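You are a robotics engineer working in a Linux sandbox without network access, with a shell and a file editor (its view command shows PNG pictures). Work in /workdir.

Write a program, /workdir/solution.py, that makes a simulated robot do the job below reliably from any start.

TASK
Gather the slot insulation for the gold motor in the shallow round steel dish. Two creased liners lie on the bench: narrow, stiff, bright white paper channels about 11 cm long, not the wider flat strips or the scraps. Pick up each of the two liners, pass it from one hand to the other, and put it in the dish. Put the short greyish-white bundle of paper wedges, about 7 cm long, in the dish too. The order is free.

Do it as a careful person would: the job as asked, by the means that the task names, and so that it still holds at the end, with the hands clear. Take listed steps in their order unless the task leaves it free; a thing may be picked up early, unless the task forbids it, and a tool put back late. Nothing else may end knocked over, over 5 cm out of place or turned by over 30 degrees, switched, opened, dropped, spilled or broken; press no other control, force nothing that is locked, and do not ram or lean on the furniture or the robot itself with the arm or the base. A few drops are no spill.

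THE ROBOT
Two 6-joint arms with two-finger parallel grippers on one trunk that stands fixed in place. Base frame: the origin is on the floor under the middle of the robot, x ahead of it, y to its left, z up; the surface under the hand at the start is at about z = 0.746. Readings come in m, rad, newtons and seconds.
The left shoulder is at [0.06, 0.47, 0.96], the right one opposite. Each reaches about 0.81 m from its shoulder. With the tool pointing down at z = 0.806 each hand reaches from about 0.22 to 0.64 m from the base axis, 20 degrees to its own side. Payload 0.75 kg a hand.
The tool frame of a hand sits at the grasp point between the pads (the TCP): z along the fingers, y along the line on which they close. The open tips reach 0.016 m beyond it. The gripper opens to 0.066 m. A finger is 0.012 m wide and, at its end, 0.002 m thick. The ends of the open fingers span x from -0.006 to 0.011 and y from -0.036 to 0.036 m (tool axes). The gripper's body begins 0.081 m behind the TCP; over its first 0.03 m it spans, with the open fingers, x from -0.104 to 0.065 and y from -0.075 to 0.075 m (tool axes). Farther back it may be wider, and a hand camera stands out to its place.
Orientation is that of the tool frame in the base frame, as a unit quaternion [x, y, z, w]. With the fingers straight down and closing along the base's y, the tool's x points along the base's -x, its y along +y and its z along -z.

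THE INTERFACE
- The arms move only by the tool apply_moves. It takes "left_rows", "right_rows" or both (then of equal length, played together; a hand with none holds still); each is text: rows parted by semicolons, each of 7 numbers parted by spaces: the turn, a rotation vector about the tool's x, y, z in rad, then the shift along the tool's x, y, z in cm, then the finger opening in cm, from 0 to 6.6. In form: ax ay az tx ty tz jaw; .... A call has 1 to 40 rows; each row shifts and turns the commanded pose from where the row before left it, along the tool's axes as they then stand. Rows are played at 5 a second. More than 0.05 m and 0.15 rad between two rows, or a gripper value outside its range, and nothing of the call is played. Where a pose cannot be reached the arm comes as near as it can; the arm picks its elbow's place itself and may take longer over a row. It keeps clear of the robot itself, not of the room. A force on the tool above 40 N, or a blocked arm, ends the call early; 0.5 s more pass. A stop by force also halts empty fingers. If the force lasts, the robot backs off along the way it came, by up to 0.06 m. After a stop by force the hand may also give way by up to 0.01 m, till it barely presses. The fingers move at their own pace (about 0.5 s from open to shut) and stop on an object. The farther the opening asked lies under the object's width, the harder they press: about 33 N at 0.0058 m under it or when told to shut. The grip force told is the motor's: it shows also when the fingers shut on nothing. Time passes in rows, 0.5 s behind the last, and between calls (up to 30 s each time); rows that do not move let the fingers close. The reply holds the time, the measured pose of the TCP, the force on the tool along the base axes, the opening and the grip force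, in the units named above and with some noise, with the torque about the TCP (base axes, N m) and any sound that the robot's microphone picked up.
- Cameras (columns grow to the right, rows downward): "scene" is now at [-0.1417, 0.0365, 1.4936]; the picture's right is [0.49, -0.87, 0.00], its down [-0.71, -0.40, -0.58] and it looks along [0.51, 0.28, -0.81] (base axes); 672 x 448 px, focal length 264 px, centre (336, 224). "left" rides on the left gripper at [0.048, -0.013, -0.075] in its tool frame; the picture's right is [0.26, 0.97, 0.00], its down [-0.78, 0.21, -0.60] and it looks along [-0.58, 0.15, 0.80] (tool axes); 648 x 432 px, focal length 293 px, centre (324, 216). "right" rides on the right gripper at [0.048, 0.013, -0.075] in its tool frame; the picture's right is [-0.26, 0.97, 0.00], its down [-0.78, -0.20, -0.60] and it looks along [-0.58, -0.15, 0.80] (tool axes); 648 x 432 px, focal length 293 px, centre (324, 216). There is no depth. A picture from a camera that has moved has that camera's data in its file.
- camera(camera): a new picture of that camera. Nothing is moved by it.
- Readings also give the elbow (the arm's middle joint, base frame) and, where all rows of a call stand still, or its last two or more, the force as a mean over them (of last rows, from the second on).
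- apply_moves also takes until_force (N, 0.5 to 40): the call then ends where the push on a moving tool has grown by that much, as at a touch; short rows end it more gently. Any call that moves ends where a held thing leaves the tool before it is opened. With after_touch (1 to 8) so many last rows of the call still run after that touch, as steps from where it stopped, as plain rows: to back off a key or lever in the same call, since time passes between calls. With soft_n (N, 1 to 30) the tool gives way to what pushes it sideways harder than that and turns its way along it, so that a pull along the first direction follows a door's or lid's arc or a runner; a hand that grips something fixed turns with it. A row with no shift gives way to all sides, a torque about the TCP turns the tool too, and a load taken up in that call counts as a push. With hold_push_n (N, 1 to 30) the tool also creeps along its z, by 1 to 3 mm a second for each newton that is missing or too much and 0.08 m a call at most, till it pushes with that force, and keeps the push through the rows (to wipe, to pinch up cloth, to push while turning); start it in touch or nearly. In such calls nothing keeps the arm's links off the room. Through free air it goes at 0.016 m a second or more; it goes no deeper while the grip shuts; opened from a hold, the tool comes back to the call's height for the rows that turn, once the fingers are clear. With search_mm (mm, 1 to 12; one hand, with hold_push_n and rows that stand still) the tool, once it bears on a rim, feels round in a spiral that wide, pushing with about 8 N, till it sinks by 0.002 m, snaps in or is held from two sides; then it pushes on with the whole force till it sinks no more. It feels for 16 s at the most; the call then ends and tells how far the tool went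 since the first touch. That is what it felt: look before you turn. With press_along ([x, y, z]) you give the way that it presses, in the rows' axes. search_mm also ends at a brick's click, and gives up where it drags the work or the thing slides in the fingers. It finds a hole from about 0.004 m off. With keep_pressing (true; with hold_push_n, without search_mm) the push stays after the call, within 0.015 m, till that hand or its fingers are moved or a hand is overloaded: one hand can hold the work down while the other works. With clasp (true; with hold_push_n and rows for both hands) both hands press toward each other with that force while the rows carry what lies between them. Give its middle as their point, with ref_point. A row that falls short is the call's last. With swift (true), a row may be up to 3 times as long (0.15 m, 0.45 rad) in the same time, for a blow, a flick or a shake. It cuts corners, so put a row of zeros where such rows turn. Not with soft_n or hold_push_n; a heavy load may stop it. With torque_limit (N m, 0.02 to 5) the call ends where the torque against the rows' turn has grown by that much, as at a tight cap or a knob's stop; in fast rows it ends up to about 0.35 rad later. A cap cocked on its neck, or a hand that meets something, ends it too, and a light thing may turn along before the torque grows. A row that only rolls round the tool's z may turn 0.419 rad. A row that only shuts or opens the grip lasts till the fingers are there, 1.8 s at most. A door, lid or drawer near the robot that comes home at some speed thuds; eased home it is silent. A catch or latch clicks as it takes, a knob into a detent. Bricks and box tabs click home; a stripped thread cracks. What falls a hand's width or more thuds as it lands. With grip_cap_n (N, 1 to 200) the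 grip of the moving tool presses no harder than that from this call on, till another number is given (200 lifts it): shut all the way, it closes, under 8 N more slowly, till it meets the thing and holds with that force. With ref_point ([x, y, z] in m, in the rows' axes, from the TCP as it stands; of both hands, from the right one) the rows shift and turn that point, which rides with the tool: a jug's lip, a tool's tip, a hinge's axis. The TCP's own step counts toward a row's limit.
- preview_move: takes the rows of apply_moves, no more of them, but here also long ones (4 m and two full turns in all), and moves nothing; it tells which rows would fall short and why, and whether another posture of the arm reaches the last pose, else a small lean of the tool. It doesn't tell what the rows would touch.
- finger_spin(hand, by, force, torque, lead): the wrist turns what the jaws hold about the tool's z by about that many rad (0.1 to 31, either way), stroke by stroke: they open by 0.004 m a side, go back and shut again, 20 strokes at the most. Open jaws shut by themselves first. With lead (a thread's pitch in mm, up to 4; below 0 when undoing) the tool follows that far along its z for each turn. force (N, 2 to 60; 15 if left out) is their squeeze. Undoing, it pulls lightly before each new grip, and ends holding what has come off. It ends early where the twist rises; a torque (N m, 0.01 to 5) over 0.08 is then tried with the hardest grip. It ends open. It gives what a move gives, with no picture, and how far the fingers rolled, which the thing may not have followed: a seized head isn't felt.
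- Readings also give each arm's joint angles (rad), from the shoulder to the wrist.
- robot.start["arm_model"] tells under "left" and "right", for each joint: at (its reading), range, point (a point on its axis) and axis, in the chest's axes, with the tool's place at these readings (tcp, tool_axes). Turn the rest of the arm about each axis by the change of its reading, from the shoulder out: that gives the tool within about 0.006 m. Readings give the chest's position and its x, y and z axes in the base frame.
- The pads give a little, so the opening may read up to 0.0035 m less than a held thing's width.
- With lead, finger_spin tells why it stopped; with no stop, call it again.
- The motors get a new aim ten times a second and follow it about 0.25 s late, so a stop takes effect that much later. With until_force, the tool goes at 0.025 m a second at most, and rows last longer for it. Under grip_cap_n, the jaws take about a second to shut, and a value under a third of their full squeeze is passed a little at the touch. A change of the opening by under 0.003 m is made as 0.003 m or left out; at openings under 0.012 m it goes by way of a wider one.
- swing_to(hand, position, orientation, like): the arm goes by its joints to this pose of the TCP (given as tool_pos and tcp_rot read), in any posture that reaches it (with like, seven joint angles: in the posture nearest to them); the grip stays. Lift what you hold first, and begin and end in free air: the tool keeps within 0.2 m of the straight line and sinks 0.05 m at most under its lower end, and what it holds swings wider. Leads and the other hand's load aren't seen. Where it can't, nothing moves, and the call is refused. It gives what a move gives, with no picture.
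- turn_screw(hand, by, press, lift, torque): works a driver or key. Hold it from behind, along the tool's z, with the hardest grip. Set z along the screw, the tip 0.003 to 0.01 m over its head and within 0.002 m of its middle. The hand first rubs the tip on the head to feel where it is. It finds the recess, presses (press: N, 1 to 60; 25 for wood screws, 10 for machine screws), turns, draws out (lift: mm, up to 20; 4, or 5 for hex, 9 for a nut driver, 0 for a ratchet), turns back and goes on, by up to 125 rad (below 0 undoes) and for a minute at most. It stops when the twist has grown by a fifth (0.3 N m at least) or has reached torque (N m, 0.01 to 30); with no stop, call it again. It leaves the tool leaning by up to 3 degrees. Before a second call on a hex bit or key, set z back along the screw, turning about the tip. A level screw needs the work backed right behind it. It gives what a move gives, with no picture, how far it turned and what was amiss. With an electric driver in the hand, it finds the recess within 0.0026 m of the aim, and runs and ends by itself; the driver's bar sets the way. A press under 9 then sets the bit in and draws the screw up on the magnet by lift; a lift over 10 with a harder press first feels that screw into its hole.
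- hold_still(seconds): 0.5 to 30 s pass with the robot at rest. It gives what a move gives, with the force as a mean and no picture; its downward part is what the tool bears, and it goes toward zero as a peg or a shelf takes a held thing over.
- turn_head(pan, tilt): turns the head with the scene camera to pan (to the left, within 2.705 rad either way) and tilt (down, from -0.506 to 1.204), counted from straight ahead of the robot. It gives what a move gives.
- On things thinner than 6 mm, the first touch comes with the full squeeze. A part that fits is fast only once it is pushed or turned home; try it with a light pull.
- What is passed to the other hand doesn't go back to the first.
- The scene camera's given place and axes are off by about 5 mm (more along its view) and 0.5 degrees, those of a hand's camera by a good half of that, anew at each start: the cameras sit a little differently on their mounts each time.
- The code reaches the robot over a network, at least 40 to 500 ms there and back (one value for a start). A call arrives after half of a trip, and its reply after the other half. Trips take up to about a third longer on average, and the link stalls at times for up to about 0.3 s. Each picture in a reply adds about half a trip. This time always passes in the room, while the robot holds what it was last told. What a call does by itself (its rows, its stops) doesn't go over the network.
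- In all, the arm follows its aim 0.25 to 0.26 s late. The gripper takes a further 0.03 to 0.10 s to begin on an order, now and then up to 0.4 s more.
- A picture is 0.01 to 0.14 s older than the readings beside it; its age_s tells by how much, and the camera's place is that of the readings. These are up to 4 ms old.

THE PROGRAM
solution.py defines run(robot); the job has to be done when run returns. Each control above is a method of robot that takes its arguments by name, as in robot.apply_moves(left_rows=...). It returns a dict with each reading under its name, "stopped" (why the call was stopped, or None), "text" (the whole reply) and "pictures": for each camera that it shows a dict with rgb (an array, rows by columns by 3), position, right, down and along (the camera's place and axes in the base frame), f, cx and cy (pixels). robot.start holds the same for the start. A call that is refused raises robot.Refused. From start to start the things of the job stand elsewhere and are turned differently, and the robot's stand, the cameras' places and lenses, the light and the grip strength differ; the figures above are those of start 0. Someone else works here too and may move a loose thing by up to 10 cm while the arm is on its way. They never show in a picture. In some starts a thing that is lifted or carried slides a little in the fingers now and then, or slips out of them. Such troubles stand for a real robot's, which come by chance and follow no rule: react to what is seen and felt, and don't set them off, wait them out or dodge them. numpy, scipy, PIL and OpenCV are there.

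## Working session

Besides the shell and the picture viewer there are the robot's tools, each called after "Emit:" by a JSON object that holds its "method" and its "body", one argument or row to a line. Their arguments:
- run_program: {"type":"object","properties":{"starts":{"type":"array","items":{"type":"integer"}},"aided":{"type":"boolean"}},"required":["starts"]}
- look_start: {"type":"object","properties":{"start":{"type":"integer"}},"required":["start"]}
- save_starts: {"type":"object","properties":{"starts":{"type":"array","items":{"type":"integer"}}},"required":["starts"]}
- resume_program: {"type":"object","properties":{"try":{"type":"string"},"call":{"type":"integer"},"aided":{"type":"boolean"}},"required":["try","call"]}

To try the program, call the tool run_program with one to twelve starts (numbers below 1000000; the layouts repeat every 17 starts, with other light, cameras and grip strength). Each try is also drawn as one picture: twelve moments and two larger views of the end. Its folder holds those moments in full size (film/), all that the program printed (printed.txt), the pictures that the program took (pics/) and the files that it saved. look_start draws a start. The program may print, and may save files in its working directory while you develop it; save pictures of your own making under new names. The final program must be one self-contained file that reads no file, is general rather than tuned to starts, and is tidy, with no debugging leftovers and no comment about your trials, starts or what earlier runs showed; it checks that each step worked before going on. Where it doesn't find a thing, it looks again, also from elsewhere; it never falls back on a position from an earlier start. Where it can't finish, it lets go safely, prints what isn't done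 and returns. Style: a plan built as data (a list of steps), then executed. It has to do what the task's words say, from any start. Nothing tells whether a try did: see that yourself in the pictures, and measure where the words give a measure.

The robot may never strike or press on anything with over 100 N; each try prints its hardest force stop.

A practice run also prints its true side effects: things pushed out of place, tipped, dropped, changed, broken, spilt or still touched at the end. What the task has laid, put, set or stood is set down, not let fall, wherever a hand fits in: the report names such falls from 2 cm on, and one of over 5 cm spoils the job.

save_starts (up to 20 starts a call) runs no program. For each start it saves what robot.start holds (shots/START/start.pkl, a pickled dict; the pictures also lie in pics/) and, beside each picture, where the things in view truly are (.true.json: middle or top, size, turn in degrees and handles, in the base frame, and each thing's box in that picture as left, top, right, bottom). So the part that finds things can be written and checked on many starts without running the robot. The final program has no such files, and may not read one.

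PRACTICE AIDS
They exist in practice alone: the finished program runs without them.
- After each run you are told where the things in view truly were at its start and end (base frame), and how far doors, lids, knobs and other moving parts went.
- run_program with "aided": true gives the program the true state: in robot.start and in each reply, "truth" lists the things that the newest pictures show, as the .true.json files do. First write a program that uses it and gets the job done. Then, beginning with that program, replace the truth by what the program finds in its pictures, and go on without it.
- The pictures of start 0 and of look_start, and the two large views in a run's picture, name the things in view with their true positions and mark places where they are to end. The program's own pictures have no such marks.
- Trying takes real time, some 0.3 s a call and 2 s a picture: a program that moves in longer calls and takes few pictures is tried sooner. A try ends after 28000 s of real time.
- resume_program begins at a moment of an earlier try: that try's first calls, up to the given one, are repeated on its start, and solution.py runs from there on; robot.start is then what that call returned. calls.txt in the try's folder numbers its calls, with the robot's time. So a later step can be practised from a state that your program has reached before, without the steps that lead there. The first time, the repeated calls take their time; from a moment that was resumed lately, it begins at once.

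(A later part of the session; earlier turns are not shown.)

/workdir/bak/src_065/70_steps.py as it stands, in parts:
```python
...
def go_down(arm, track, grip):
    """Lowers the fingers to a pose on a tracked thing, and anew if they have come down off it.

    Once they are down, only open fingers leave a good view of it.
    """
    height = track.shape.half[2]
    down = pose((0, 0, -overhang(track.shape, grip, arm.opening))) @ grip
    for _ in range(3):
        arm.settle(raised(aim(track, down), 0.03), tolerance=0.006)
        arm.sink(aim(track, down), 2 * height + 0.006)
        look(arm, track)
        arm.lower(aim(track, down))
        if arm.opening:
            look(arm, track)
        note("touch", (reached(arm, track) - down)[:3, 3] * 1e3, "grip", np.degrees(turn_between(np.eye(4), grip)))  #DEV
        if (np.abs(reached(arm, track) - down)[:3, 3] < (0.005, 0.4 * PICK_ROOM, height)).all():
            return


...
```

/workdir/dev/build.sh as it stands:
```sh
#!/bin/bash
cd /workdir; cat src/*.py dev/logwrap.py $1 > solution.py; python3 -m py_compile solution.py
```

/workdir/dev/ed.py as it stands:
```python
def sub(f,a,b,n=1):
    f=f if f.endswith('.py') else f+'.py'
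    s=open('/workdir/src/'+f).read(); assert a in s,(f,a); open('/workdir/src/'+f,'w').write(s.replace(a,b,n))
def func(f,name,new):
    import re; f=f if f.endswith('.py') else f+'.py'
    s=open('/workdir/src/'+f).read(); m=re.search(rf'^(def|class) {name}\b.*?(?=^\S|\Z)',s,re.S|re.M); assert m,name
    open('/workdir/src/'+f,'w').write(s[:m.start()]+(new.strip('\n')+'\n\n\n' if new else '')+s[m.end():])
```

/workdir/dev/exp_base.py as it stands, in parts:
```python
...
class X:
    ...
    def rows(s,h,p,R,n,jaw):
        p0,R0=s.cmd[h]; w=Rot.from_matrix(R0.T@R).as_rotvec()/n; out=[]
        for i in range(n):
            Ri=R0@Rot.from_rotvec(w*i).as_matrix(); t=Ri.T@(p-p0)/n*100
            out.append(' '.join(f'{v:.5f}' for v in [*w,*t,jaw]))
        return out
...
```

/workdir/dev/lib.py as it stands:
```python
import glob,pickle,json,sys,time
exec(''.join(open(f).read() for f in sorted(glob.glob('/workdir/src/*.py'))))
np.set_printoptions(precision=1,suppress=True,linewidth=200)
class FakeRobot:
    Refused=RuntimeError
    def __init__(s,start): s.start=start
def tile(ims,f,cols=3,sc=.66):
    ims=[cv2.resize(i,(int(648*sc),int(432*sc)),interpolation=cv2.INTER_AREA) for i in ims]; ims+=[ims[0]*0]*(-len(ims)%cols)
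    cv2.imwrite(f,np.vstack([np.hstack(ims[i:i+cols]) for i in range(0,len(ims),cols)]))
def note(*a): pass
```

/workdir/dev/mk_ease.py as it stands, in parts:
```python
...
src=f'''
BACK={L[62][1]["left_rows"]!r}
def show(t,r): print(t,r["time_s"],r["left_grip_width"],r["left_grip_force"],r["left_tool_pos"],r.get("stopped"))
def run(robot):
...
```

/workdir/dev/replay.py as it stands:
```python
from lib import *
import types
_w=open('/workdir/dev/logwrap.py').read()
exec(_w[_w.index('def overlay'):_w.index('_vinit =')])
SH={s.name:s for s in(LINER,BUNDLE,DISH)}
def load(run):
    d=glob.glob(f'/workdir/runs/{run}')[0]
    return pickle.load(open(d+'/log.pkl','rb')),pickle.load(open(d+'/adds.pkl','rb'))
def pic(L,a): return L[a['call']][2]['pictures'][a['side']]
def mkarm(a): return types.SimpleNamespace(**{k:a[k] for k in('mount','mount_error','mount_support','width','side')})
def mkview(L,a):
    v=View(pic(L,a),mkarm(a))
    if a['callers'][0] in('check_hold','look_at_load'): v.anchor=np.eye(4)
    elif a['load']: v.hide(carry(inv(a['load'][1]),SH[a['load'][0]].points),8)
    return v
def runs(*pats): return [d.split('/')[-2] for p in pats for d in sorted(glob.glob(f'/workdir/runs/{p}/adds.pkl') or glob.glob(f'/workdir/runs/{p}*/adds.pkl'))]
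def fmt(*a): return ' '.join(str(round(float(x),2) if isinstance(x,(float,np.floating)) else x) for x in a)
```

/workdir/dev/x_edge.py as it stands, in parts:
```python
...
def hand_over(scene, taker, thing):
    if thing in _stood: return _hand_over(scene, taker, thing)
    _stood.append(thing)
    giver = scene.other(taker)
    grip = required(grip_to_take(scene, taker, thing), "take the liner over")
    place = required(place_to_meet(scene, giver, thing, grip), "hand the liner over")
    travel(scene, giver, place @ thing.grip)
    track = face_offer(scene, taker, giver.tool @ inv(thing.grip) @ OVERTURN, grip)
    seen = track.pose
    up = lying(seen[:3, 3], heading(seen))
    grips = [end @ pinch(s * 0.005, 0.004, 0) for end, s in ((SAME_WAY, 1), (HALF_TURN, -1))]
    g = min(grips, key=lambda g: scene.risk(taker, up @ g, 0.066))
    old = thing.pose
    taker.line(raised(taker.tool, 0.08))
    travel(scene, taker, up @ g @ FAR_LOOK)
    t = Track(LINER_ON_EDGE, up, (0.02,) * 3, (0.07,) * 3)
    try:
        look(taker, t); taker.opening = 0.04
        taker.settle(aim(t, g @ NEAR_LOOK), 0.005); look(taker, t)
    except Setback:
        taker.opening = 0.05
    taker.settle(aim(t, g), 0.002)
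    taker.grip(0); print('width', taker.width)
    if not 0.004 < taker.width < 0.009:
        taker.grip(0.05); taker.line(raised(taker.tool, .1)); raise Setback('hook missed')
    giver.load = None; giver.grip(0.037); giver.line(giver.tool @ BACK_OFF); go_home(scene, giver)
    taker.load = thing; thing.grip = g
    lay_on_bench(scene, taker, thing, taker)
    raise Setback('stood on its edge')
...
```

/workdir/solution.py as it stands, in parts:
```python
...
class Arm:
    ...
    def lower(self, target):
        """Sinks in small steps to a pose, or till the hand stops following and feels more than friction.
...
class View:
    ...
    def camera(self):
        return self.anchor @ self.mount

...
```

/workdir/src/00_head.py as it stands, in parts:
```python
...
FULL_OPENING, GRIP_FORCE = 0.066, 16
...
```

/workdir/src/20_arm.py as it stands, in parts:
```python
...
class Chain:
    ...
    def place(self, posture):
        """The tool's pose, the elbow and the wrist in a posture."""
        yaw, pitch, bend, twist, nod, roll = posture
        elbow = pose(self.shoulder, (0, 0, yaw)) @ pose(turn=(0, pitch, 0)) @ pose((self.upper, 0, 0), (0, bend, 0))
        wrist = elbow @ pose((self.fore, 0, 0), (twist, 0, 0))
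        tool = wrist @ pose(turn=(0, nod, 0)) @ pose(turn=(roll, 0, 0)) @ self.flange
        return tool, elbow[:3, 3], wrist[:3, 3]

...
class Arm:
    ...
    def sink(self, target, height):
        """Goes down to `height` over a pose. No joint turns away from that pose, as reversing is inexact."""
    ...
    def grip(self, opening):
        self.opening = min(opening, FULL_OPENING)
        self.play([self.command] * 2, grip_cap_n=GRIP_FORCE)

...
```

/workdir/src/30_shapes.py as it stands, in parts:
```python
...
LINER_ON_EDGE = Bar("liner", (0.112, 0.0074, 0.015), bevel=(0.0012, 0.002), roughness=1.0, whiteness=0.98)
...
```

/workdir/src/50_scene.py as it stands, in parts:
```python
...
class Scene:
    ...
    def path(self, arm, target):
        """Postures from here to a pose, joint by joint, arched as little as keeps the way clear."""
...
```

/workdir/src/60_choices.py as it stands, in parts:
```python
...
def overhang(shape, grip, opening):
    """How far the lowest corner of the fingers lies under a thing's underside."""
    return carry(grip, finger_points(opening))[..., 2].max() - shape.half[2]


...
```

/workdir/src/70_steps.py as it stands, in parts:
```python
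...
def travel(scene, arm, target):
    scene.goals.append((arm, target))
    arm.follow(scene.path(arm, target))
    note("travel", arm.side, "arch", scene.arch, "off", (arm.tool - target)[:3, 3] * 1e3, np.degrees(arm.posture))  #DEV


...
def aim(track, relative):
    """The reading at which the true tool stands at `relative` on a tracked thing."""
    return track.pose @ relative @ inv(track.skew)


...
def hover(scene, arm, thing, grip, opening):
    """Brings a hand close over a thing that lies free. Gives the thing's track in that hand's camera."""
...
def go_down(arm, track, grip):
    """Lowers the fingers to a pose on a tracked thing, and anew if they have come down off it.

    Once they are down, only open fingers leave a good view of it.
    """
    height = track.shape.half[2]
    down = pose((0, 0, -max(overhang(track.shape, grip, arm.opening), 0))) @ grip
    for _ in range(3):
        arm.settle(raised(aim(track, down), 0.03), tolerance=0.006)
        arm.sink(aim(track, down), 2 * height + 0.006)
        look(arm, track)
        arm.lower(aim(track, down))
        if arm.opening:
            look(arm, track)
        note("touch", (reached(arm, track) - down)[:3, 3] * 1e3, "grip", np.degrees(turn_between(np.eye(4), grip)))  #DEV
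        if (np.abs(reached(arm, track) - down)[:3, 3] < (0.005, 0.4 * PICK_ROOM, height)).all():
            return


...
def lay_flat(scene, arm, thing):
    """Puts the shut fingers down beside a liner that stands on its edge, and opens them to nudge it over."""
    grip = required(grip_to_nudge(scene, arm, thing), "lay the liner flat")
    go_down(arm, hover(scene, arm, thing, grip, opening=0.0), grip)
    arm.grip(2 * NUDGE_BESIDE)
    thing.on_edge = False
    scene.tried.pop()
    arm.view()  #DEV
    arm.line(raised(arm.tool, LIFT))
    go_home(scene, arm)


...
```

```bash
cd /workdir && cp bak/solution_final_065.py solution.py; cut -c1-170 runs/076_start738875/notes.txt | grep -v "mount\|plan\|dish ok" | head -130
```

```text
  0 0s get_ready
  4 4s survey
  6 survey 0 dish [462.3   5.5 763. ] can [ 566.3 -266.5  750. ] [233.9 129.8] [230.3 -44.1] [ 423.1 -167.3]
  6 5s pick_up right 1
  7 travel right arch 0.0 off [-1.  -0.  -4.6] [  56.5  -46.5   70.8    8.    69.2 -112.8]
  8 #1 liner ok 0.99 d [ 7.1 -4.5 -6.3] r [-0.3  0.4  2. ] skew [-0.7  0.7 -0.3] sz [-0.  -0.4] play [-0. -0. -0.]
 10 #2 liner ok 0.99 d [  8.6  -5.1 -10.2] r [-0.8  0.3  2.2] skew [-1.   2.  -0.1] sz [-0.1  0.6] play [-0.2  0.2 -0.1]
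 13 #3 liner ok 0.99 d [ 9.1 -3.3 -9.9] r [-1.7  0.4  3.1] skew [-0.5  2.   0.7] sz [-0.3  0.7] play [0.1 0.6 0.2]
 17 lower [0.1 0.8 2.9] lag 0.0 Fz 9.1 5.3
 18 #4 liner ok 0.98 d [ 9.2 -2.4 -9.7] r [-2.5  0.5  3.8] skew [-0.3  1.9  1.4] sz [-0.3  0.7] play [0.2 0.8 0.1]
 18 touch [ 0.1  0.6 -2.8] grip [ 25.1  -0.  178.2]
 18 set [ 0.1  0.6 -2.8]
 19 closed right 14.1 15.5
 21 47s hand_over left 1
 22 travel right arch 0.0 off [-0.8  0.6 -5.5] [ 57.2 -47.2  95.7 -25.  -50.4 -73.6]
 23 travel left arch 0.0 off [-0.2 -0.2 -1.7] [-19.6 -57.4 119.5 -89.1  91.   61.6]
 24 #5 liner ok 1.0 d [-16.5   0.2  -7. ] r [ 0.8 -1.5  4.5] skew [-0.6  0.3 -2.1] sz [ 0.  -5.4] play [-0. -0. -0.]
 26 travel left arch 0.0 off [ 0.4  0.4 -2.2] [-60.4 -68.3  65.4  -0.   93.2 -31.7]
 27 #6 liner ok 0.87 d [-18.7  15.3  14.5] r [-0.7  0.4  2. ] skew [ 0.5 -1.  -1. ] sz [-0.   1.1] play [-0.1 -0.   0. ]
 29 #7 liner ok 0.78 d [-19.2  15.1  11.3] r [-1.5  0.9  1.9] skew [ 0.9 -0.1 -1.2] sz [-0.   1.8] play [-0.3  0.  -0.2]
 31 SETBACK stopped in row 2 (left hand): the held thing left the tool; the commanded pose is now the measured one
 31 80s withdraw
 35 travel left arch 0.0 off [-1.1 -1.  -1.1] [  0.  -95.6  92.8  -0.3  93.1   0.1]
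 37 91s survey
 42 travel right arch 0.08 off [0.9 1.  2. ] [-45.8 -95.6  92.3   0.3  93.2  -0.1]
 45 survey 2 dish [470.7   6.2 756.4] can [ 566.3 -266.5  750. ] [239.8 130.4] [ 432.1 -168.1]
 45 107s hand_over left 1
 45 meet [ 300.    50.  1002.6] -15.0 lean -28.0
 47 travel right arch 0.0 off [-0.2 -0.4 -1. ] [ 46.2 -52.8  95.2 -56.2 -58.6 -52.3]
 48 travel left arch 0.0 off [-0.   0.1 -1.2] [ -37.4  -73.7  130.5   59.5  -70.9 -118.3]
 49 #8 liner ok 0.97 d [-13.7  -2.5 -11.8] r [1.2 1.5 4.9] skew [-0.9 -1.1 -2.1] sz [ 0.  -4.4] play [-0. -0. -0.]
 51 #9 liner ok 0.81 d [-16.2   0.4  -9.2] r [3.5 3.5 4.5] skew [ 0.7 -0.5 -2.4] sz [ 0. -6.] play [-0.4  0.3  0.2]
 53 #10 liner ok 0.88 d [-16.4   2.   -9.7] r [3.  3.6 4.3] skew [-0.  -0.9 -2.2] sz [ 0.  -6.8] play [0.  0.  0.2]
 53 take [-0.8  0.   1.2] [-0.4 -0.8  0.6]
 54 closed left 14.1 16.2
 58 travel right arch 0.08 off [-1.   0.3  1. ] [-46.  -96.   92.8   0.   92.8   0.2]
 59 171s put_in_dish left 1
 60 travel left arch 0.0 off [ 2.7 -0.9  0.7] [-44.4 -58.7  87.2 -12.9  33.9  24.4]
 62 #12 liner ok 0.99 d [ 1.6 -0.  -2.4] r [-0.3  0.4  0.1] skew [-0. -0. -0.] sz [-0.  11.1] play [-0.   0.4  0.3]
 75 lower [ 1.8 -2.4  9.1] lag 12.0 Fz 12.3 5.6
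 75 placed [ -7.5   7.9 -12.7] wanted [-9.5  5.5 -3.7] [-47.7 -27.3  58.6 -11.3  29.8  24.5]
 79 travel left arch 0.0 off [0.2 2.9 1.9] [  0.2 -95.7  92.4   0.6  93.1  -0.5]
 80 207s pick_up left 0
 81 travel left arch 0.0 off [-1.3 -1.4  1.1] [-53.  -67.2 104.6  -6.   56.5  43.4]
 82 #15 liner ok 0.92 d [-0.5 -4.  -4.4] r [-0.1 -0.   4.6] skew [ 0.3 -0.1 -1.1] sz [-0.2  0.8] play [ 0. -0. -0.]
 84 #16 liner ok 0.97 d [ 0.6 -4.1 -5.2] r [-0.4 -0.2  4.3] skew [-0.  -0.  -1.5] sz [-0.2  1. ] play [ 0.  -0.2  0. ]
 87 #17 liner ok 0.98 d [ 1.  -4.5 -4.6] r [-0.5 -0.4  3.8] skew [-0.  -0.3 -1.9] sz [-0.2  0.8] play [ 0.2 -0.1  0.3]
 91 lower [0.3 0.5 0.5] lag 0.0 Fz 3.9 5.5
 92 #18 liner ok 0.95 d [ 1.1 -4.7 -4.7] r [-0.7 -0.5  3.6] skew [ 0.1 -0.4 -2.1] sz [-0.3  0.9] play [ 0.2 -0.   0.1]
 92 touch [ 0.6  0.3 -0.7] grip [12.  0.  0.]
 94 lower [-0.5  0.7  2.2] lag 0.0 Fz 10.0 5.5
 94 set [ 0.7 -0.5 -2.2]
 95 closed left 14.4 15.3
 96 233s hand_over right 0
 97 SETBACK stopped in row 10 (left hand): the held thing left the tool; the commanded pose is now the measured one
 97 238s withdraw
102 travel left arch 0.0 off [ 0.4 -1.1  0. ] [ -0.1 -95.5  92.6  -0.2  92.9   0. ]
105 250s survey
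107 survey 0 dish [469.4   5.6 754.2] can [ 573.4 -274.4  740.2] [306.7 120. ] [ 430.6 -169.7]
107 252s pick_up right 0
109 travel right arch 0.16 off [ 0.6 -0.1 -4.7] [ 61.2 -45.4  76.2  13.6  38.7 -31.1]
110 #19 liner NO 0.47 d [ 7.9  1.2 -0.8] r [0.1 0.1 2.4] skew [-0.3  0.6 -0.8] sz [-0.  -0.2] play [ 0.  0. -0.]
110 #20 liner ok 0.8 d [ 3.5 -2.7 10. ] r [ 0.1 -0.8  2.7] skew [-0.2 -2.2 -0.8] sz [-0.2  2.3] play [0.  0.  0.1]
110 SETBACK the liner stands on its edge
110 267s withdraw
118 travel right arch 0.16 off [-1.7 -0.7  0.1] [-46.  -95.7  92.7  -0.3  93.    0.1]
119 287s survey
121 survey 0 dish [467.4   5.1 755.4] can [ 571.4 -274.9  740.2] [306.7 119.5] [ 430.2 -169.8]
121 288s lay_flat left 0
122 travel left arch 0.0 off [-0.1  1.8  0.1] [-51.7 -56.5  87.9  -0.   58.9  44.8]
123 #21 liner NO 0.55 d [ 4.1 -0.3  2.3] r [ 0.1 -0.3  3.1] skew [-0.1  1.1 -0.8] sz [ 0. -0.] play [-0. -0.  0.]
123 #22 liner ok 0.98 d [ 0.8  1.  -0.7] r [-0.  -0.4  3.1] skew [ 0.   1.4 -0.8] sz [-0.5  4.1] play [-0. -0. -0.]
125 #23 liner ok 0.74 d [ 1.8 -0.1  0.9] r [-0.  -0.3  2.8] skew [-0.5  0.7 -1. ] sz [-0.8  5.8] play [-0.  -0.1  0.3]
128 #24 liner ok 0.62 d [ 2.  -0.2  1.9] r [ 0.  -0.1  2.9] skew [-0.7  0.5 -0.9] sz [-1.1  6.6] play [ 0.  -0.   0.3]
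135 lower [ 0.1 -0.4  0.4] lag 0.0 Fz 4.9 4.9
135 touch [-0.3  0.2 -0.4] grip [0. 0. 0.]
139 travel left arch 0.0 off [0.3 1.2 0. ] [  0.  -95.6  92.7   0.3  92.8  -0.1]
140 323s confirm
142 324s survey
144 survey 0 dish [467.6   5.7 755.3] can [ 571.6 -274.3  740.2] [292.8 118.2] [ 430.4 -169.7]
144 327s pick_up left 0
145 travel left arch 0.0 off [-0.1 -0.5  1. ] [-51.  -63.5  99.   -0.1  54.4  45.4]
146 #25 liner ok 0.88 d [ 1.7  0.5 -2.3] r [-0.1 -0.   3.2] skew [ 0.2 -0.1 -0.8] sz [-0.1  0.8] play [-0. -0. -0.]
148 #26 liner ok 0.98 d [ 2.7 -0.4 -2. ] r [0.1 0.  3.2] skew [-0.3 -0.5 -0.8] sz [-0.1  1. ] play [ 0.1 -0.  -0.1]
151 #27 liner ok 0.93 d [ 2.6 -0.6 -1.8] r [ 0.3 -0.2  3.3] skew [-0.3 -0.6 -0.7] sz [-0.1  0.7] play [0.2 0.  0.1]
155 lower [ 0.9 -0.5  0.5] lag 0.0 Fz 6.0 5.8
156 #28 liner ok 0.92 d [ 2.6 -0.6 -2. ] r [ 0.6 -0.2  3.3] skew [-0.4 -0.5 -0.7] sz [-0.1  0.6] play [-0.1  0.1 -0. ]
156 touch [-0.4  0.9 -0.7] grip [0. 0. 0.]
156 set [-0.4  0.9 -0.7]
157 closed left 14.1 16.6
158 356s hand_over right 0
158 meet [ 300.   -50.  1000.5] 0.0 lean -28.0
159 SETBACK stopped in row 9 (left hand): the held thing left the tool; the commanded pose is now the measured one
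159 361s withdraw
163 travel left arch 0.0 off [-0.  -0.6  0.3] [ -0.  -95.5  92.5  -0.1  93.1   0.2]
166 374s survey
168 survey 0 dish [467.4   5.7 755.6] can [ 571.4 -274.3  740.5] [353.6  70.1] [ 430.2 -169.7]
168 375s pick_up right 0
170 travel right arch 0.16 off [ 0.3  0.4 -2.4] [ 65.  -46.1  74.   -6.   46.8  19.3]
171 #29 liner ok 0.95 d [ 5.7 -6.5 -2.5] r [-0.3 -0.1  2.2] skew [-1.2 -0.8 -0.5] sz [-0.1  0.8] play [-0.  0. -0.]
173 #30 liner ok 0.93 d [ 8.5 -8.4 -2. ] r [-0.7  0.2  2.8] skew [ 0.1 -0.9 -0.2] sz [-0.2  0.6] play [0.2 0.3 0.2]
176 #31 liner ok 0.95 d [ 9.9 -7.9 -2.2] r [-1.1  0.9  3. ] skew [ 0.3 -1.3 -0.1] sz [-0.2  0.9] play [0.5 0.2 0.1]
182 lower [0.4 1.4 2.3] lag 2.84 Fz 11.9 5.35
183 #32 liner ok 0.98 d [11.  -7.8 -2.7] r [-1.9  1.3  3.6] skew [ 0.4 -1.4  0.5] sz [-0.2  1.2] play [ 0.4  0.5 -0.1]
183 touch [ 0.6 -0.8 -3.2] grip [ 25.1  -0.  178.2]
183 set [ 0.6 -0.8 -3.2]
184 closed right 14.1 16.1
185 412s hand_over left 0
185 meet [ 300.    50.  1000.2] 0.0 lean -28.0
186 travel right arch 0.0 off [-1.2  0.5  0.4] [ 43.  -45.2  81.3 -73.5 -68.7 -39.2]
187 travel left arch 0.0 off [-3.3 -0.  -1.5] [ -52.8  -78.4  138.    28.3  -62.2 -104. ]
188 #33 liner ok 0.9 d [-18.4   9.4  -7.2] r [-1.8  2.1  4.1] skew [ 0.6 -1.2 -2.1] sz [-0.1 10.7] play [-0. -0.  0.]
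190 #34 liner ok 0.93 d [-17.5   5.7  -9.9] r [-2.6  2.2  3.6] skew [-0.9  0.1 -2.8] sz [-0.1 12.1] play [-0.1 -0.4 -0.4]
192 #35 liner ok 0.88 d [-13.4   1.2  -9.4] r [-1.2 -0.7  5. ] skew [ 0.1 -0.3 -2.2] sz [-0.  16.1] play [ 0.3  0.  -0.4]
193 take [ 0.7  0.2 -0.4] [-0.3 -0.2 -0. ]
194 closed left 14.1 16.6
198 travel right arch 0.08 off [-0.9 -0.8  2.2] [-46.  -95.9  92.5  -0.1  92.8  -0.2]
199 458s put_in_dish left 0
200 travel left arch 0.0 off [ 2.1 -0.1 -0.4] [-41.9 -57.9  85.5 -13.7  36.5  27.6]
202 #37 liner ok 0.95 d [ 2.5 -0.  -2.3] r [-0.  -0.6 -0.2] skew [0. 0. 0.] sz [-0.  11.2] play [-0.   0.5  0.3]
212 lower [ 0.8 -1.6  7.7] lag 3.0 Fz 9.7 5.6
212 placed [ 10.4  -3.9 -11.4] wanted [ 9.5 -5.5 -3.7] [-45.6 -25.9  54.7 -10.3  35.2  25.5]
216 travel left arch 0.0 off [1.3 0.3 1.4] [  0.2 -95.5  92.3  -0.2  93.    0.3]
217 490s pick_up right 2
219 travel right arch 0.24 off [-0.2  2.6 -1.1] [ 56.1 -59.8 106.6 -46.8  33.7  92.4]
220 #40 wedge ok 0.88 d [ 14.1 -12.3  -3.4] r [-0.1  0.6  2.7] skew [-0.4 -2.4 -0.9] sz [-1.   3.1] play [ 0.  0. -0.]
222 #41 wedge ok 0.8 d [ 12.4 -10.2  -2.6] r [-0.3  1.   2.2] skew [-1.3 -2.4 -1. ] sz [-1.3  3.4] play [-0.2 -0.1 -0. ]
225 #42 wedge ok 0.76 d [  9.9 -10.9  -3.3] r [-0.3  1.6  2.5] skew [-0.9 -1.5 -0.9] sz [-2.5  4.6] play [-1.   0.3  0.2]
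231 lower [-0.7  0.8  4.9] lag 0.0 Fz 12.0 5.4
232 #43 wedge ok 0.78 d [  7.7 -11.4  -0.3] r [-0.7  1.5  1.9] skew [-0.1 -1.7 -2.1] sz [-3.3  2.5] play [0.3 0.5 0.6]
```

```bash
cd /workdir && python3 - <<'E'
import pickle
L=pickle.load(open('runs/076_start738875/log.pkl','rb'))
for i in [30,31,94,95,96,97,157,158,159]:
    n,k,r=L[i]; print(i,n,r['time_s'],r['left_grip_width'],r['left_grip_force'],r['left_tool_pos'],r['stopped'], [l for l in r['text'].split('\n') if 'sound' in l.lower() or 'heard' in l])
open('/tmp/rows.txt','w').write(L[159][1]['left_rows'])
print(L[159][1]['left_rows'].replace('; ','\n')[:900])
open('solution.py','w').write(f'''
ROWS={L[159][1]['left_rows']!r}
def run(robot):
    s = robot.start
    def p(): print(s['time_s'], s['left_grip_width'], s['left_grip_force'], s['left_tool_pos'], s.get('stopped'))
    p(); robot.camera(camera='left')
    for _ in range(3):
        s = robot.hold_still(seconds=2); p(); robot.camera(camera='left')
    s = robot.apply_moves(left_rows=ROWS); p(); robot.camera(camera='left')
''')
E
```

```text
30 apply_moves 77.1 0.0399 0.0 [0.261, 0.1165, 0.9721] None []
31 apply_moves 79.7 0.0 0.0 [0.261, 0.1168, 0.9706] stopped in row 2 (left hand): the held thing left the tool; the commanded pose is now the measured one []
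94 apply_moves 229.4 0.0186 0.1 [0.2469, 0.1625, 0.7579] None []
95 apply_moves 230.8 0.0144 15.3 [0.2471, 0.1614, 0.7577] None []
96 apply_moves 233.3 0.0144 15.5 [0.2461, 0.1622, 0.8564] None []
97 apply_moves 237.6 0.0 23.8 [0.3386, 0.1339, 0.8362] stopped in row 10 (left hand): the held thing left the tool; the commanded pose is now the measured one []
157 apply_moves 353.1 0.0141 16.6 [0.3021, 0.1523, 0.757] None []
158 apply_moves 355.6 0.0141 16.1 [0.3019, 0.1514, 0.8576] None []
159 apply_moves 360.6 0.0 25.6 [0.3961, 0.0849, 0.8724] stopped in row 9 (left hand): the held thing left the tool; the commanded pose is now the measured one []
-0.019306 -0.005553 0.005912 -0.105070 0.401896 0.024407 0.000000
0.001636 0.015901 0.007716 0.144854 0.266549 1.649470 0.000000
-0.043289 -0.015336 0.013472 -0.275711 0.932214 0.112380 0.000000
-0.057258 -0.020863 0.024252 -0.377088 1.222209 0.144344 0.000000
-0.069096 -0.026273 0.025499 -0.468646 1.459892 0.171578 0.000000
-0.078625 -0.031917 0.032024 -0.566100 1.638150 0.194400 0.000000
-0.086514 -0.038187 0.038551 -0.683380 1.787649 0.195989 0.000000
-0.090695 -0.043834 0.045001 -0.766133 1.817580 0.224425 0.000000
-0.093343 -0.050168 0.050734 -0.871180 1.824850 0.227625 0.000000
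-0.093896 -0.056622 0.055438 -0.978075 1.783971 0.221234 0.000000
-0.092580 -0.062985 0.058759 -1.084105 1.703266 0.204443 0.000000
-0.089674 -0.068959 0.060432 -1.185106 1.592614 0.177502 0.000000
-0.085490 -0.074184 0.060320 -1.275681 1.462457 0.141935 0.000000
-0.080339 -0.078271 0.058433 -1.349594 1.3226
```

Emit:
{"method": "resume_program", "body": {
  "try": "076_start738875",
  "call": 158
}}

```text
start 738875: the program ran to its end; ended at 368 s after 9 calls; force stops 0; side effects: liner was dropped, not set down; creased slot liner was let fall 11 cm into its place; picture: runs/077_start738875/film.png
truly, at the start (base frame, m): creased slot liner middle [0.241, 0.123, 0.744], turned -5.0 degrees; steel parts dish middle [0.473, 0.001, 0.761], turned 161.0 degrees; creased slot liner middle [0.238, -0.048, 0.744], turned 77.0 degrees; short wedge bundle middle [0.432, -0.173, 0.747], turned 91.0 degrees; paper scrap middle [0.507, 0.193, 0.742], turned 91.0 degrees; paper offcut middle [0.61, -0.055, 0.741], its own corners [[0.596, -0.049, 0.741], [0.599, -0.065, 0.741], [0.624, -0.061, 0.741], [0.621, -0.045, 0.741]], 100% lying open; paper scrap middle [0.591, -0.084, 0.741], turned 91.0 degrees; open varnish can middle [0.58, -0.276, 0.825], turned 111.0 degrees; red wire offcut middle [0.643, -0.135, 0.742], turned 91.0 degrees; crumpled paper scrap middle [0.768, 0.113, 0.742], turned 111.0 degrees
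truly, at the end (base frame, m): creased slot liner middle [0.383, 0.037, 0.744], turned -2.0 degrees; steel parts dish middle [0.473, 0.001, 0.761], turned 161.0 degrees; creased slot liner middle [0.467, -0.006, 0.757], turned -150.0 degrees; short wedge bundle middle [0.432, -0.173, 0.747], turned 91.0 degrees; paper offcut middle [0.61, -0.055, 0.741], its own corners [[0.596, -0.049, 0.741], [0.599, -0.065, 0.741], [0.624, -0.061, 0.741], [0.621, -0.045, 0.741]], 100% lying open; paper scrap middle [0.591, -0.084, 0.741], turned 91.0 degrees; red wire offcut middle [0.643, -0.135, 0.742], turned 91.0 degrees; flat liner blank middle [0.461, -0.672, 0.741], its own corners [[0.474, -0.615, 0.741], [0.44, -0.618, 0.741], [0.448, -0.729, 0.741], [0.482, -0.727, 0.741]], 100% lying open; open varnish can middle [0.58, -0.276, 0.825], turned 111.0 degrees; flat liner blank middle [0.458, -0.537, 0.741], its own corners [[0.476, -0.481, 0.741], [0.442, -0.481, 0.741], [0.44, -0.593, 0.741], [0.474, -0.593, 0.741]], 100% lying open
355.6 0.0141 16.0 [0.3018, 0.1514, 0.8576] None
358.5 0.0141 16.4 [0.3018, 0.1514, 0.8577] None
361.4 0.0141 16.6 [0.3018, 0.1514, 0.8577] None
364.3 0.0141 15.7 [0.3018, 0.1513, 0.8577] None
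367.7 0.0 26.1 [0.3971, 0.0829, 0.8748] stopped in row 9 (left hand): the held thing left the tool; the commanded pose is now the measured one
```

```bash
cd /workdir && cp bak/solution_final_065.py solution.py; python3 - <<'E'
import cv2,numpy as np,glob
n=sorted(glob.glob('runs/077_*/pics/*left.png'))
ims=[cv2.resize(cv2.imread(x)[100:340,190:430],None,fx=1.6,fy=1.6,interpolation=cv2.INTER_CUBIC) for x in n]
for i,x in zip(ims,n): cv2.putText(i,x[-13:],(5,20),0,0.7,(0,255,255),2)
cv2.imwrite('pics/v.png',np.hstack(ims))
E
```

```text
(no output)
```

View /workdir/pics/v.png

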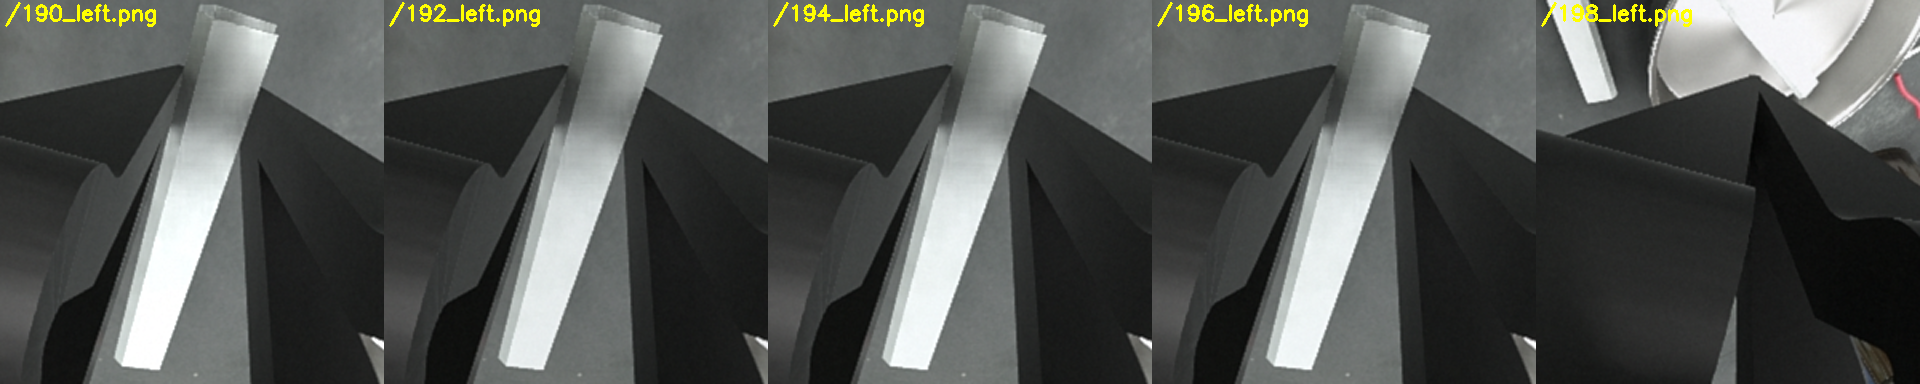

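```bash
cd /workdir && grep -A9 "lay_flat" runs/076_start3/notes.txt | cut -c1-170; python3 - <<'E'
import sys; sys.path.insert(0,'dev')
from replay import *
import re
ims=[]
for r in '076_start738875','076_start3':
    L,A=load(r)
    T=open(f'runs/{r}/notes.txt').read().split('lay_flat')[1].split('confirm')[0]
    ns=re.findall(r'#(\d+) liner ok',T)
    ims+=[cv2.imread(f'runs/{r}/ov{int(n):03}.jpg') for n in ns[-3:]]
    c=int(re.search(r'(\d+) touch',T)[1])+2
    ims.append(list(L[c][2]['pictures'].values())[0]['rgb'][...,::-1])
tile([i[0:340,110:530] for i in ims],'pics/v.png',4,.75)
E
```

```text
137 351s lay_flat left 1
138 travel left arch 0.0 off [1.  0.5 3.3] [-47.1 -50.8  73.8  -0.7  74.6  -3.2]
139 #22 liner ok 0.59 d [-7.3 -9.1  6.2] r [0.  0.  1.3] skew [-0.6  0.  -0.4] sz [-0.   0.7] play [-0.  0.  0.]
139 #23 liner ok 0.99 d [-5.2 -7.3  3.5] r [-0.1  0.   1.4] skew [-0.2 -0.1 -0.4] sz [-0.3  3. ] play [-0.  0.  0.]
141 #24 liner ok 0.79 d [-2.9 -6.7  4.3] r [-0.1  0.1  1.2] skew [-1.1 -0.7 -0.7] sz [-0.4  3.6] play [-0.  -0.2  0.1]
144 #25 liner ok 0.67 d [-2.7 -6.7  4.5] r [-0.1  0.2  1.3] skew [-1.2 -0.8 -0.7] sz [-0.5  3.7] play [-0.  -0.1  0.1]
151 lower [-0.2  0.2 -1. ] lag 0.0 Fz 3.0 5.1
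151 touch [ 0.3 -0.   1. ] grip [0. 8. 0.]
155 travel left arch 0.0 off [-1.  -0.1 -1.3] [ 46.  -95.4  92.8  -0.1  93.1   0.1]
156 397s confirm
```

View /workdir/pics/v.png

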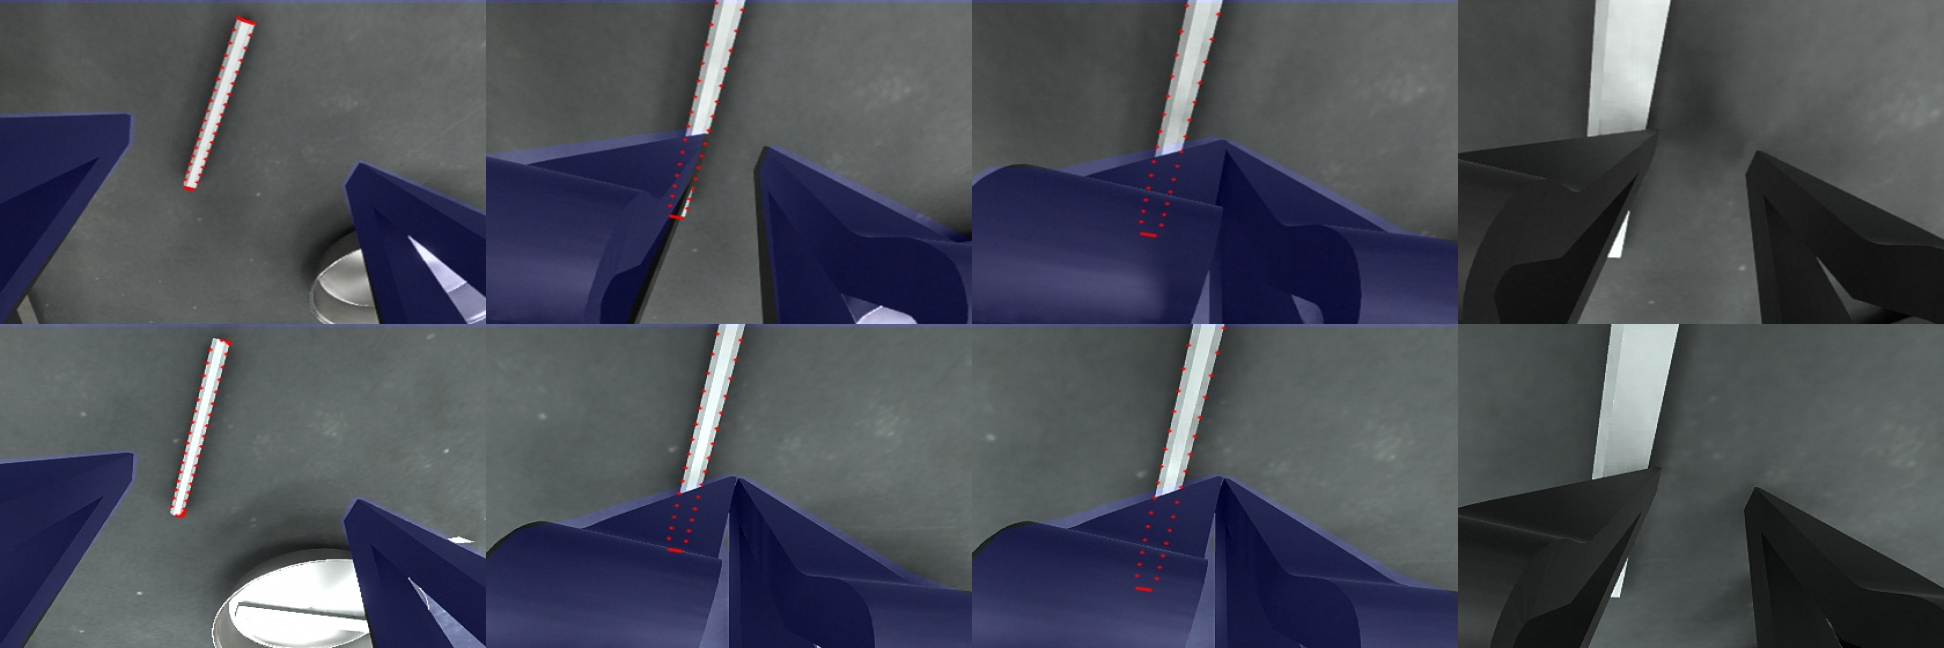

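```bash
cd /workdir && python3 - <<'E'
import sys; sys.path.insert(0,'dev')
from ed import *
sub('70_steps','-max(overhang(track.shape, grip, arm.opening), 0))) @ grip','-overhang(track.shape, grip, arm.opening))) @ grip')
sub('70_steps','''"lay the liner flat")
    go_down(arm, hover(scene, arm, thing, grip, opening=0.0), grip)
''','''"lay the liner flat")
    target = aim(hover(scene, arm, thing, grip, FULL_OPENING), grip)
    arm.grip(0.0)
    arm.sink(target, 2 * LINER_ON_EDGE.half[2])
    arm.lower(target)
''')
s=open('dev/x_edge.py').read()
s=s.replace('''    travel(scene, giver, place @ thing.grip)
''','''    place = place.copy(); place[2, 3] = scene.bench + 0.15; place[0, 3] = max(place[0, 3], 0.34); place[1, 3] = 0.02 * taker.outward
    travel(scene, giver, place @ thing.grip)
''').replace('''    taker.grip(0); print''','''    taker.grip(0.016); taker.grip(0); print''')
open('dev/x_edge.py','w').write(s)
E
bash dev/build.sh dev/x_edge.py
```

```text
(no output)
```

Emit:
{"method": "run_program", "body": {
  "starts": [560518,3,4,20]
}}

```text
start 560518: the program ran to its end; ended at 1041 s after 395 calls; force stops 0; side effects: none; picture: runs/078_start560518/film.png
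truly, at the start (base frame, m): creased slot liner middle [0.398, 0.083, 0.744], turned 101.0 degrees; steel parts dish middle [0.482, -0.049, 0.761], turned 80.0 degrees; creased slot liner middle [0.24, 0.034, 0.744], turned -138.0 degrees; short wedge bundle middle [0.417, -0.188, 0.747], turned 85.0 degrees; paper scrap middle [0.535, 0.167, 0.742], turned 85.0 degrees; open varnish can middle [0.552, -0.308, 0.825], turned 105.0 degrees; paper scrap middle [0.586, -0.118, 0.741], turned 85.0 degrees; red wire offcut middle [0.631, -0.174, 0.742], turned 85.0 degrees; paper offcut middle [0.608, -0.092, 0.741], its own corners [[0.595, -0.084, 0.74], [0.595, -0.1, 0.74], [0.621, -0.099, 0.74], [0.62, -0.083, 0.74]], 100% lying open; white wire offcut middle [0.516, -0.425, 0.742], turned 85.0 degrees; flat steel bar middle [0.577, -0.414, 0.746], turned 139.0 degrees; flat liner blank middle [0.401, -0.553, 0.741], its own corners [[0.425, -0.499, 0.74], [0.391, -0.495, 0.74], [0.377, -0.606, 0.74], [0.41, -0.61, 0.741]], 100% lying open
truly, at the end (base frame, m): creased slot liner middle [0.49, -0.055, 0.757], turned -54.0 degrees; steel parts dish middle [0.482, -0.049, 0.761], turned 80.0 degrees; creased slot liner middle [0.309, 0.055, 0.748], turned -28.0 degrees; short wedge bundle middle [0.486, -0.042, 0.765], turned 134.0 degrees; flat liner blank middle [0.388, -0.687, 0.741], its own corners [[0.407, -0.632, 0.74], [0.373, -0.631, 0.74], [0.369, -0.742, 0.74], [0.403, -0.744, 0.74]], 100% lying open; flat liner blank middle [0.401, -0.553, 0.741], its own corners [[0.425, -0.499, 0.74], [0.391, -0.495, 0.74], [0.377, -0.606, 0.74], [0.41, -0.61, 0.741]], 100% lying open; wooden tamping stick middle [0.513, -0.56, 0.747], turned 69.0 degrees
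width 0.0062
Setback in hand_over: stood on its edge
Setback in pick_up: the liner stands on its edge
Setback in pick_up: the liner stands on its edge
width 0.0068
Setback in hand_over: stood on its edge
Not done: a liner is not in the dish; a liner was not passed over.

start 3: the program ran to its end; ended at 461 s after 221 calls; force stops 0; side effects: none; picture: runs/078_start3/film.png
truly, at the start (base frame, m): creased slot liner middle [0.357, 0.262, 0.761], turned -147.0 degrees; steel parts dish middle [0.52, 0.125, 0.778], turned -10.0 degrees; creased slot liner middle [0.352, 0.055, 0.761], turned -82.0 degrees; short wedge bundle middle [0.42, -0.115, 0.764], turned 89.0 degrees; open varnish can middle [0.563, -0.225, 0.842], turned 109.0 degrees; paper scrap middle [0.583, -0.033, 0.758], turned 89.0 degrees; paper offcut middle [0.603, -0.005, 0.758], its own corners [[0.589, 0.001, 0.758], [0.591, -0.015, 0.758], [0.617, -0.012, 0.758], [0.615, 0.004, 0.758]], 100% lying open; red wire offcut middle [0.633, -0.086, 0.759], turned 89.0 degrees; paper scrap middle [0.539, 0.44, 0.759], turned 89.0 degrees; white wire offcut middle [0.535, -0.345, 0.759], turned 89.0 degrees; flat steel bar middle [0.595, -0.328, 0.763], turned 143.0 degrees
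truly, at the end (base frame, m): creased slot liner middle [0.525, 0.127, 0.781], turned -36.0 degrees; steel parts dish middle [0.52, 0.125, 0.778], turned -11.0 degrees; creased slot liner middle [0.518, 0.121, 0.774], turned -151.0 degrees; short wedge bundle middle [0.519, 0.132, 0.791], turned -162.0 degrees; flat liner blank middle [0.429, -0.48, 0.758], its own corners [[0.449, -0.425, 0.758], [0.415, -0.423, 0.758], [0.409, -0.535, 0.758], [0.443, -0.537, 0.758]], 100% lying open; flat liner blank middle [0.426, -0.615, 0.758], its own corners [[0.442, -0.558, 0.758], [0.408, -0.559, 0.758], [0.411, -0.671, 0.758], [0.445, -0.67, 0.758]], 100% lying open; wooden tamping stick middle [0.541, -0.479, 0.764], turned 73.0 degrees; white wire offcut middle [0.535, -0.345, 0.759], turned 89.0 degrees; open varnish can middle [0.563, -0.225, 0.842], turned 109.0 degrees; flux tin lid middle [0.656, -0.59, 0.812], turned -111.0 degrees; flat steel bar middle [0.595, -0.328, 0.763], turned 143.0 degrees
width 0.0
Setback in hand_over: hook missed
Setback in hand_over: the right hand does not reach that far
Both liners and the wedge bundle are in the dish.

start 4: the program ran to its end; ended at 451 s after 192 calls; force stops 0; side effects: none; picture: runs/078_start4/film.png
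truly, at the start (base frame, m): creased slot liner middle [0.241, 0.123, 0.745], turned -5.0 degrees; steel parts dish middle [0.473, 0.001, 0.762], turned 161.0 degrees; creased slot liner middle [0.238, -0.048, 0.745], turned 77.0 degrees; short wedge bundle middle [0.432, -0.173, 0.748], turned 91.0 degrees; open varnish can middle [0.58, -0.276, 0.826], turned 111.0 degrees; white wire offcut middle [0.558, -0.397, 0.742], turned 91.0 degrees; red wire offcut middle [0.643, -0.135, 0.743], turned 91.0 degrees; flat steel bar middle [0.617, -0.378, 0.746], turned 145.0 degrees; flat liner blank middle [0.458, -0.537, 0.741], its own corners [[0.476, -0.481, 0.741], [0.442, -0.481, 0.741], [0.44, -0.593, 0.741], [0.474, -0.593, 0.741]], 100% lying open; wooden tamping stick middle [0.57, -0.532, 0.748], turned 76.0 degrees; cotton tape bobbin middle [0.739, -0.39, 0.777], turned 51.0 degrees
truly, at the end (base frame, m): creased slot liner middle [0.474, 0.002, 0.764], turned 133.0 degrees; steel parts dish middle [0.473, 0.001, 0.762], turned 161.0 degrees; creased slot liner middle [0.463, -0.002, 0.758], turned -148.0 degrees; short wedge bundle middle [0.473, 0.0, 0.775], turned 139.0 degrees; flat liner blank middle [0.458, -0.537, 0.741], its own corners [[0.476, -0.481, 0.741], [0.442, -0.481, 0.741], [0.44, -0.593, 0.741], [0.474, -0.593, 0.741]], 100% lying open; wooden tamping stick middle [0.57, -0.532, 0.748], turned 76.0 degrees; flat liner blank middle [0.461, -0.672, 0.741], its own corners [[0.474, -0.615, 0.741], [0.44, -0.618, 0.741], [0.448, -0.729, 0.741], [0.482, -0.727, 0.741]], 100% lying open; white wire offcut middle [0.558, -0.397, 0.742], turned 91.0 degrees; open varnish can middle [0.58, -0.276, 0.826], turned 111.0 degrees
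width 0.0
Setback in hand_over: hook missed
width 0.0006
Setback in hand_over: hook missed
Both liners and the wedge bundle are in the dish.

start 20: the program ran to its end; ended at 610 s after 281 calls; force stops 0; side effects: none; picture: runs/078_start20/film.png
truly, at the start (base frame, m): creased slot liner middle [0.357, 0.262, 0.744], turned -147.0 degrees; steel parts dish middle [0.52, 0.125, 0.762], turned -10.0 degrees; creased slot liner middle [0.352, 0.055, 0.744], turned -82.0 degrees; short wedge bundle middle [0.42, -0.115, 0.748], turned 89.0 degrees; paper scrap middle [0.539, 0.44, 0.742], turned 89.0 degrees; blue sleeve offcut middle [0.593, 0.382, 0.743], turned 89.0 degrees; paper scrap middle [0.512, 0.247, 0.742], turned 89.0 degrees; open varnish can middle [0.563, -0.225, 0.826], turned 109.0 degrees; paper scrap middle [0.583, -0.033, 0.741], turned 89.0 degrees; paper offcut middle [0.603, -0.005, 0.741], its own corners [[0.589, 0.001, 0.741], [0.591, -0.015, 0.741], [0.617, -0.012, 0.741], [0.615, 0.004, 0.741]], 100% lying open; red wire offcut middle [0.633, -0.086, 0.742], turned 89.0 degrees; paper scrap middle [0.738, 0.531, 0.741], turned 89.0 degrees; white wire offcut middle [0.535, -0.345, 0.742], turned 89.0 degrees; flat steel bar middle [0.595, -0.328, 0.746], turned 143.0 degrees
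truly, at the end (base frame, m): creased slot liner middle [0.523, 0.13, 0.764], turned -37.0 degrees; steel parts dish middle [0.52, 0.125, 0.762], turned -10.0 degrees; creased slot liner middle [0.516, 0.121, 0.758], turned -150.0 degrees; short wedge bundle middle [0.521, 0.13, 0.775], turned -148.0 degrees; flat liner blank middle [0.429, -0.48, 0.741], its own corners [[0.449, -0.425, 0.741], [0.415, -0.423, 0.741], [0.409, -0.535, 0.741], [0.443, -0.537, 0.741]], 100% lying open; flat liner blank middle [0.426, -0.615, 0.741], its own corners [[0.442, -0.558, 0.741], [0.408, -0.559, 0.741], [0.411, -0.671, 0.741], [0.445, -0.67, 0.741]], 100% lying open; wooden tamping stick middle [0.541, -0.479, 0.748], turned 73.0 degrees; white wire offcut middle [0.535, -0.345, 0.742], turned 89.0 degrees; open varnish can middle [0.563, -0.225, 0.826], turned 109.0 degrees; flux tin lid middle [0.656, -0.59, 0.795], turned -111.0 degrees; flat steel bar middle [0.595, -0.328, 0.746], turned 143.0 degrees
width 0.0068
Setback in hand_over: there is no clear way for the right hand
Setback in pick_up: the liner stands on its edge
Setback in hand_over: the right hand does not reach that far
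Both liners and the wedge bundle are in the dish.
```

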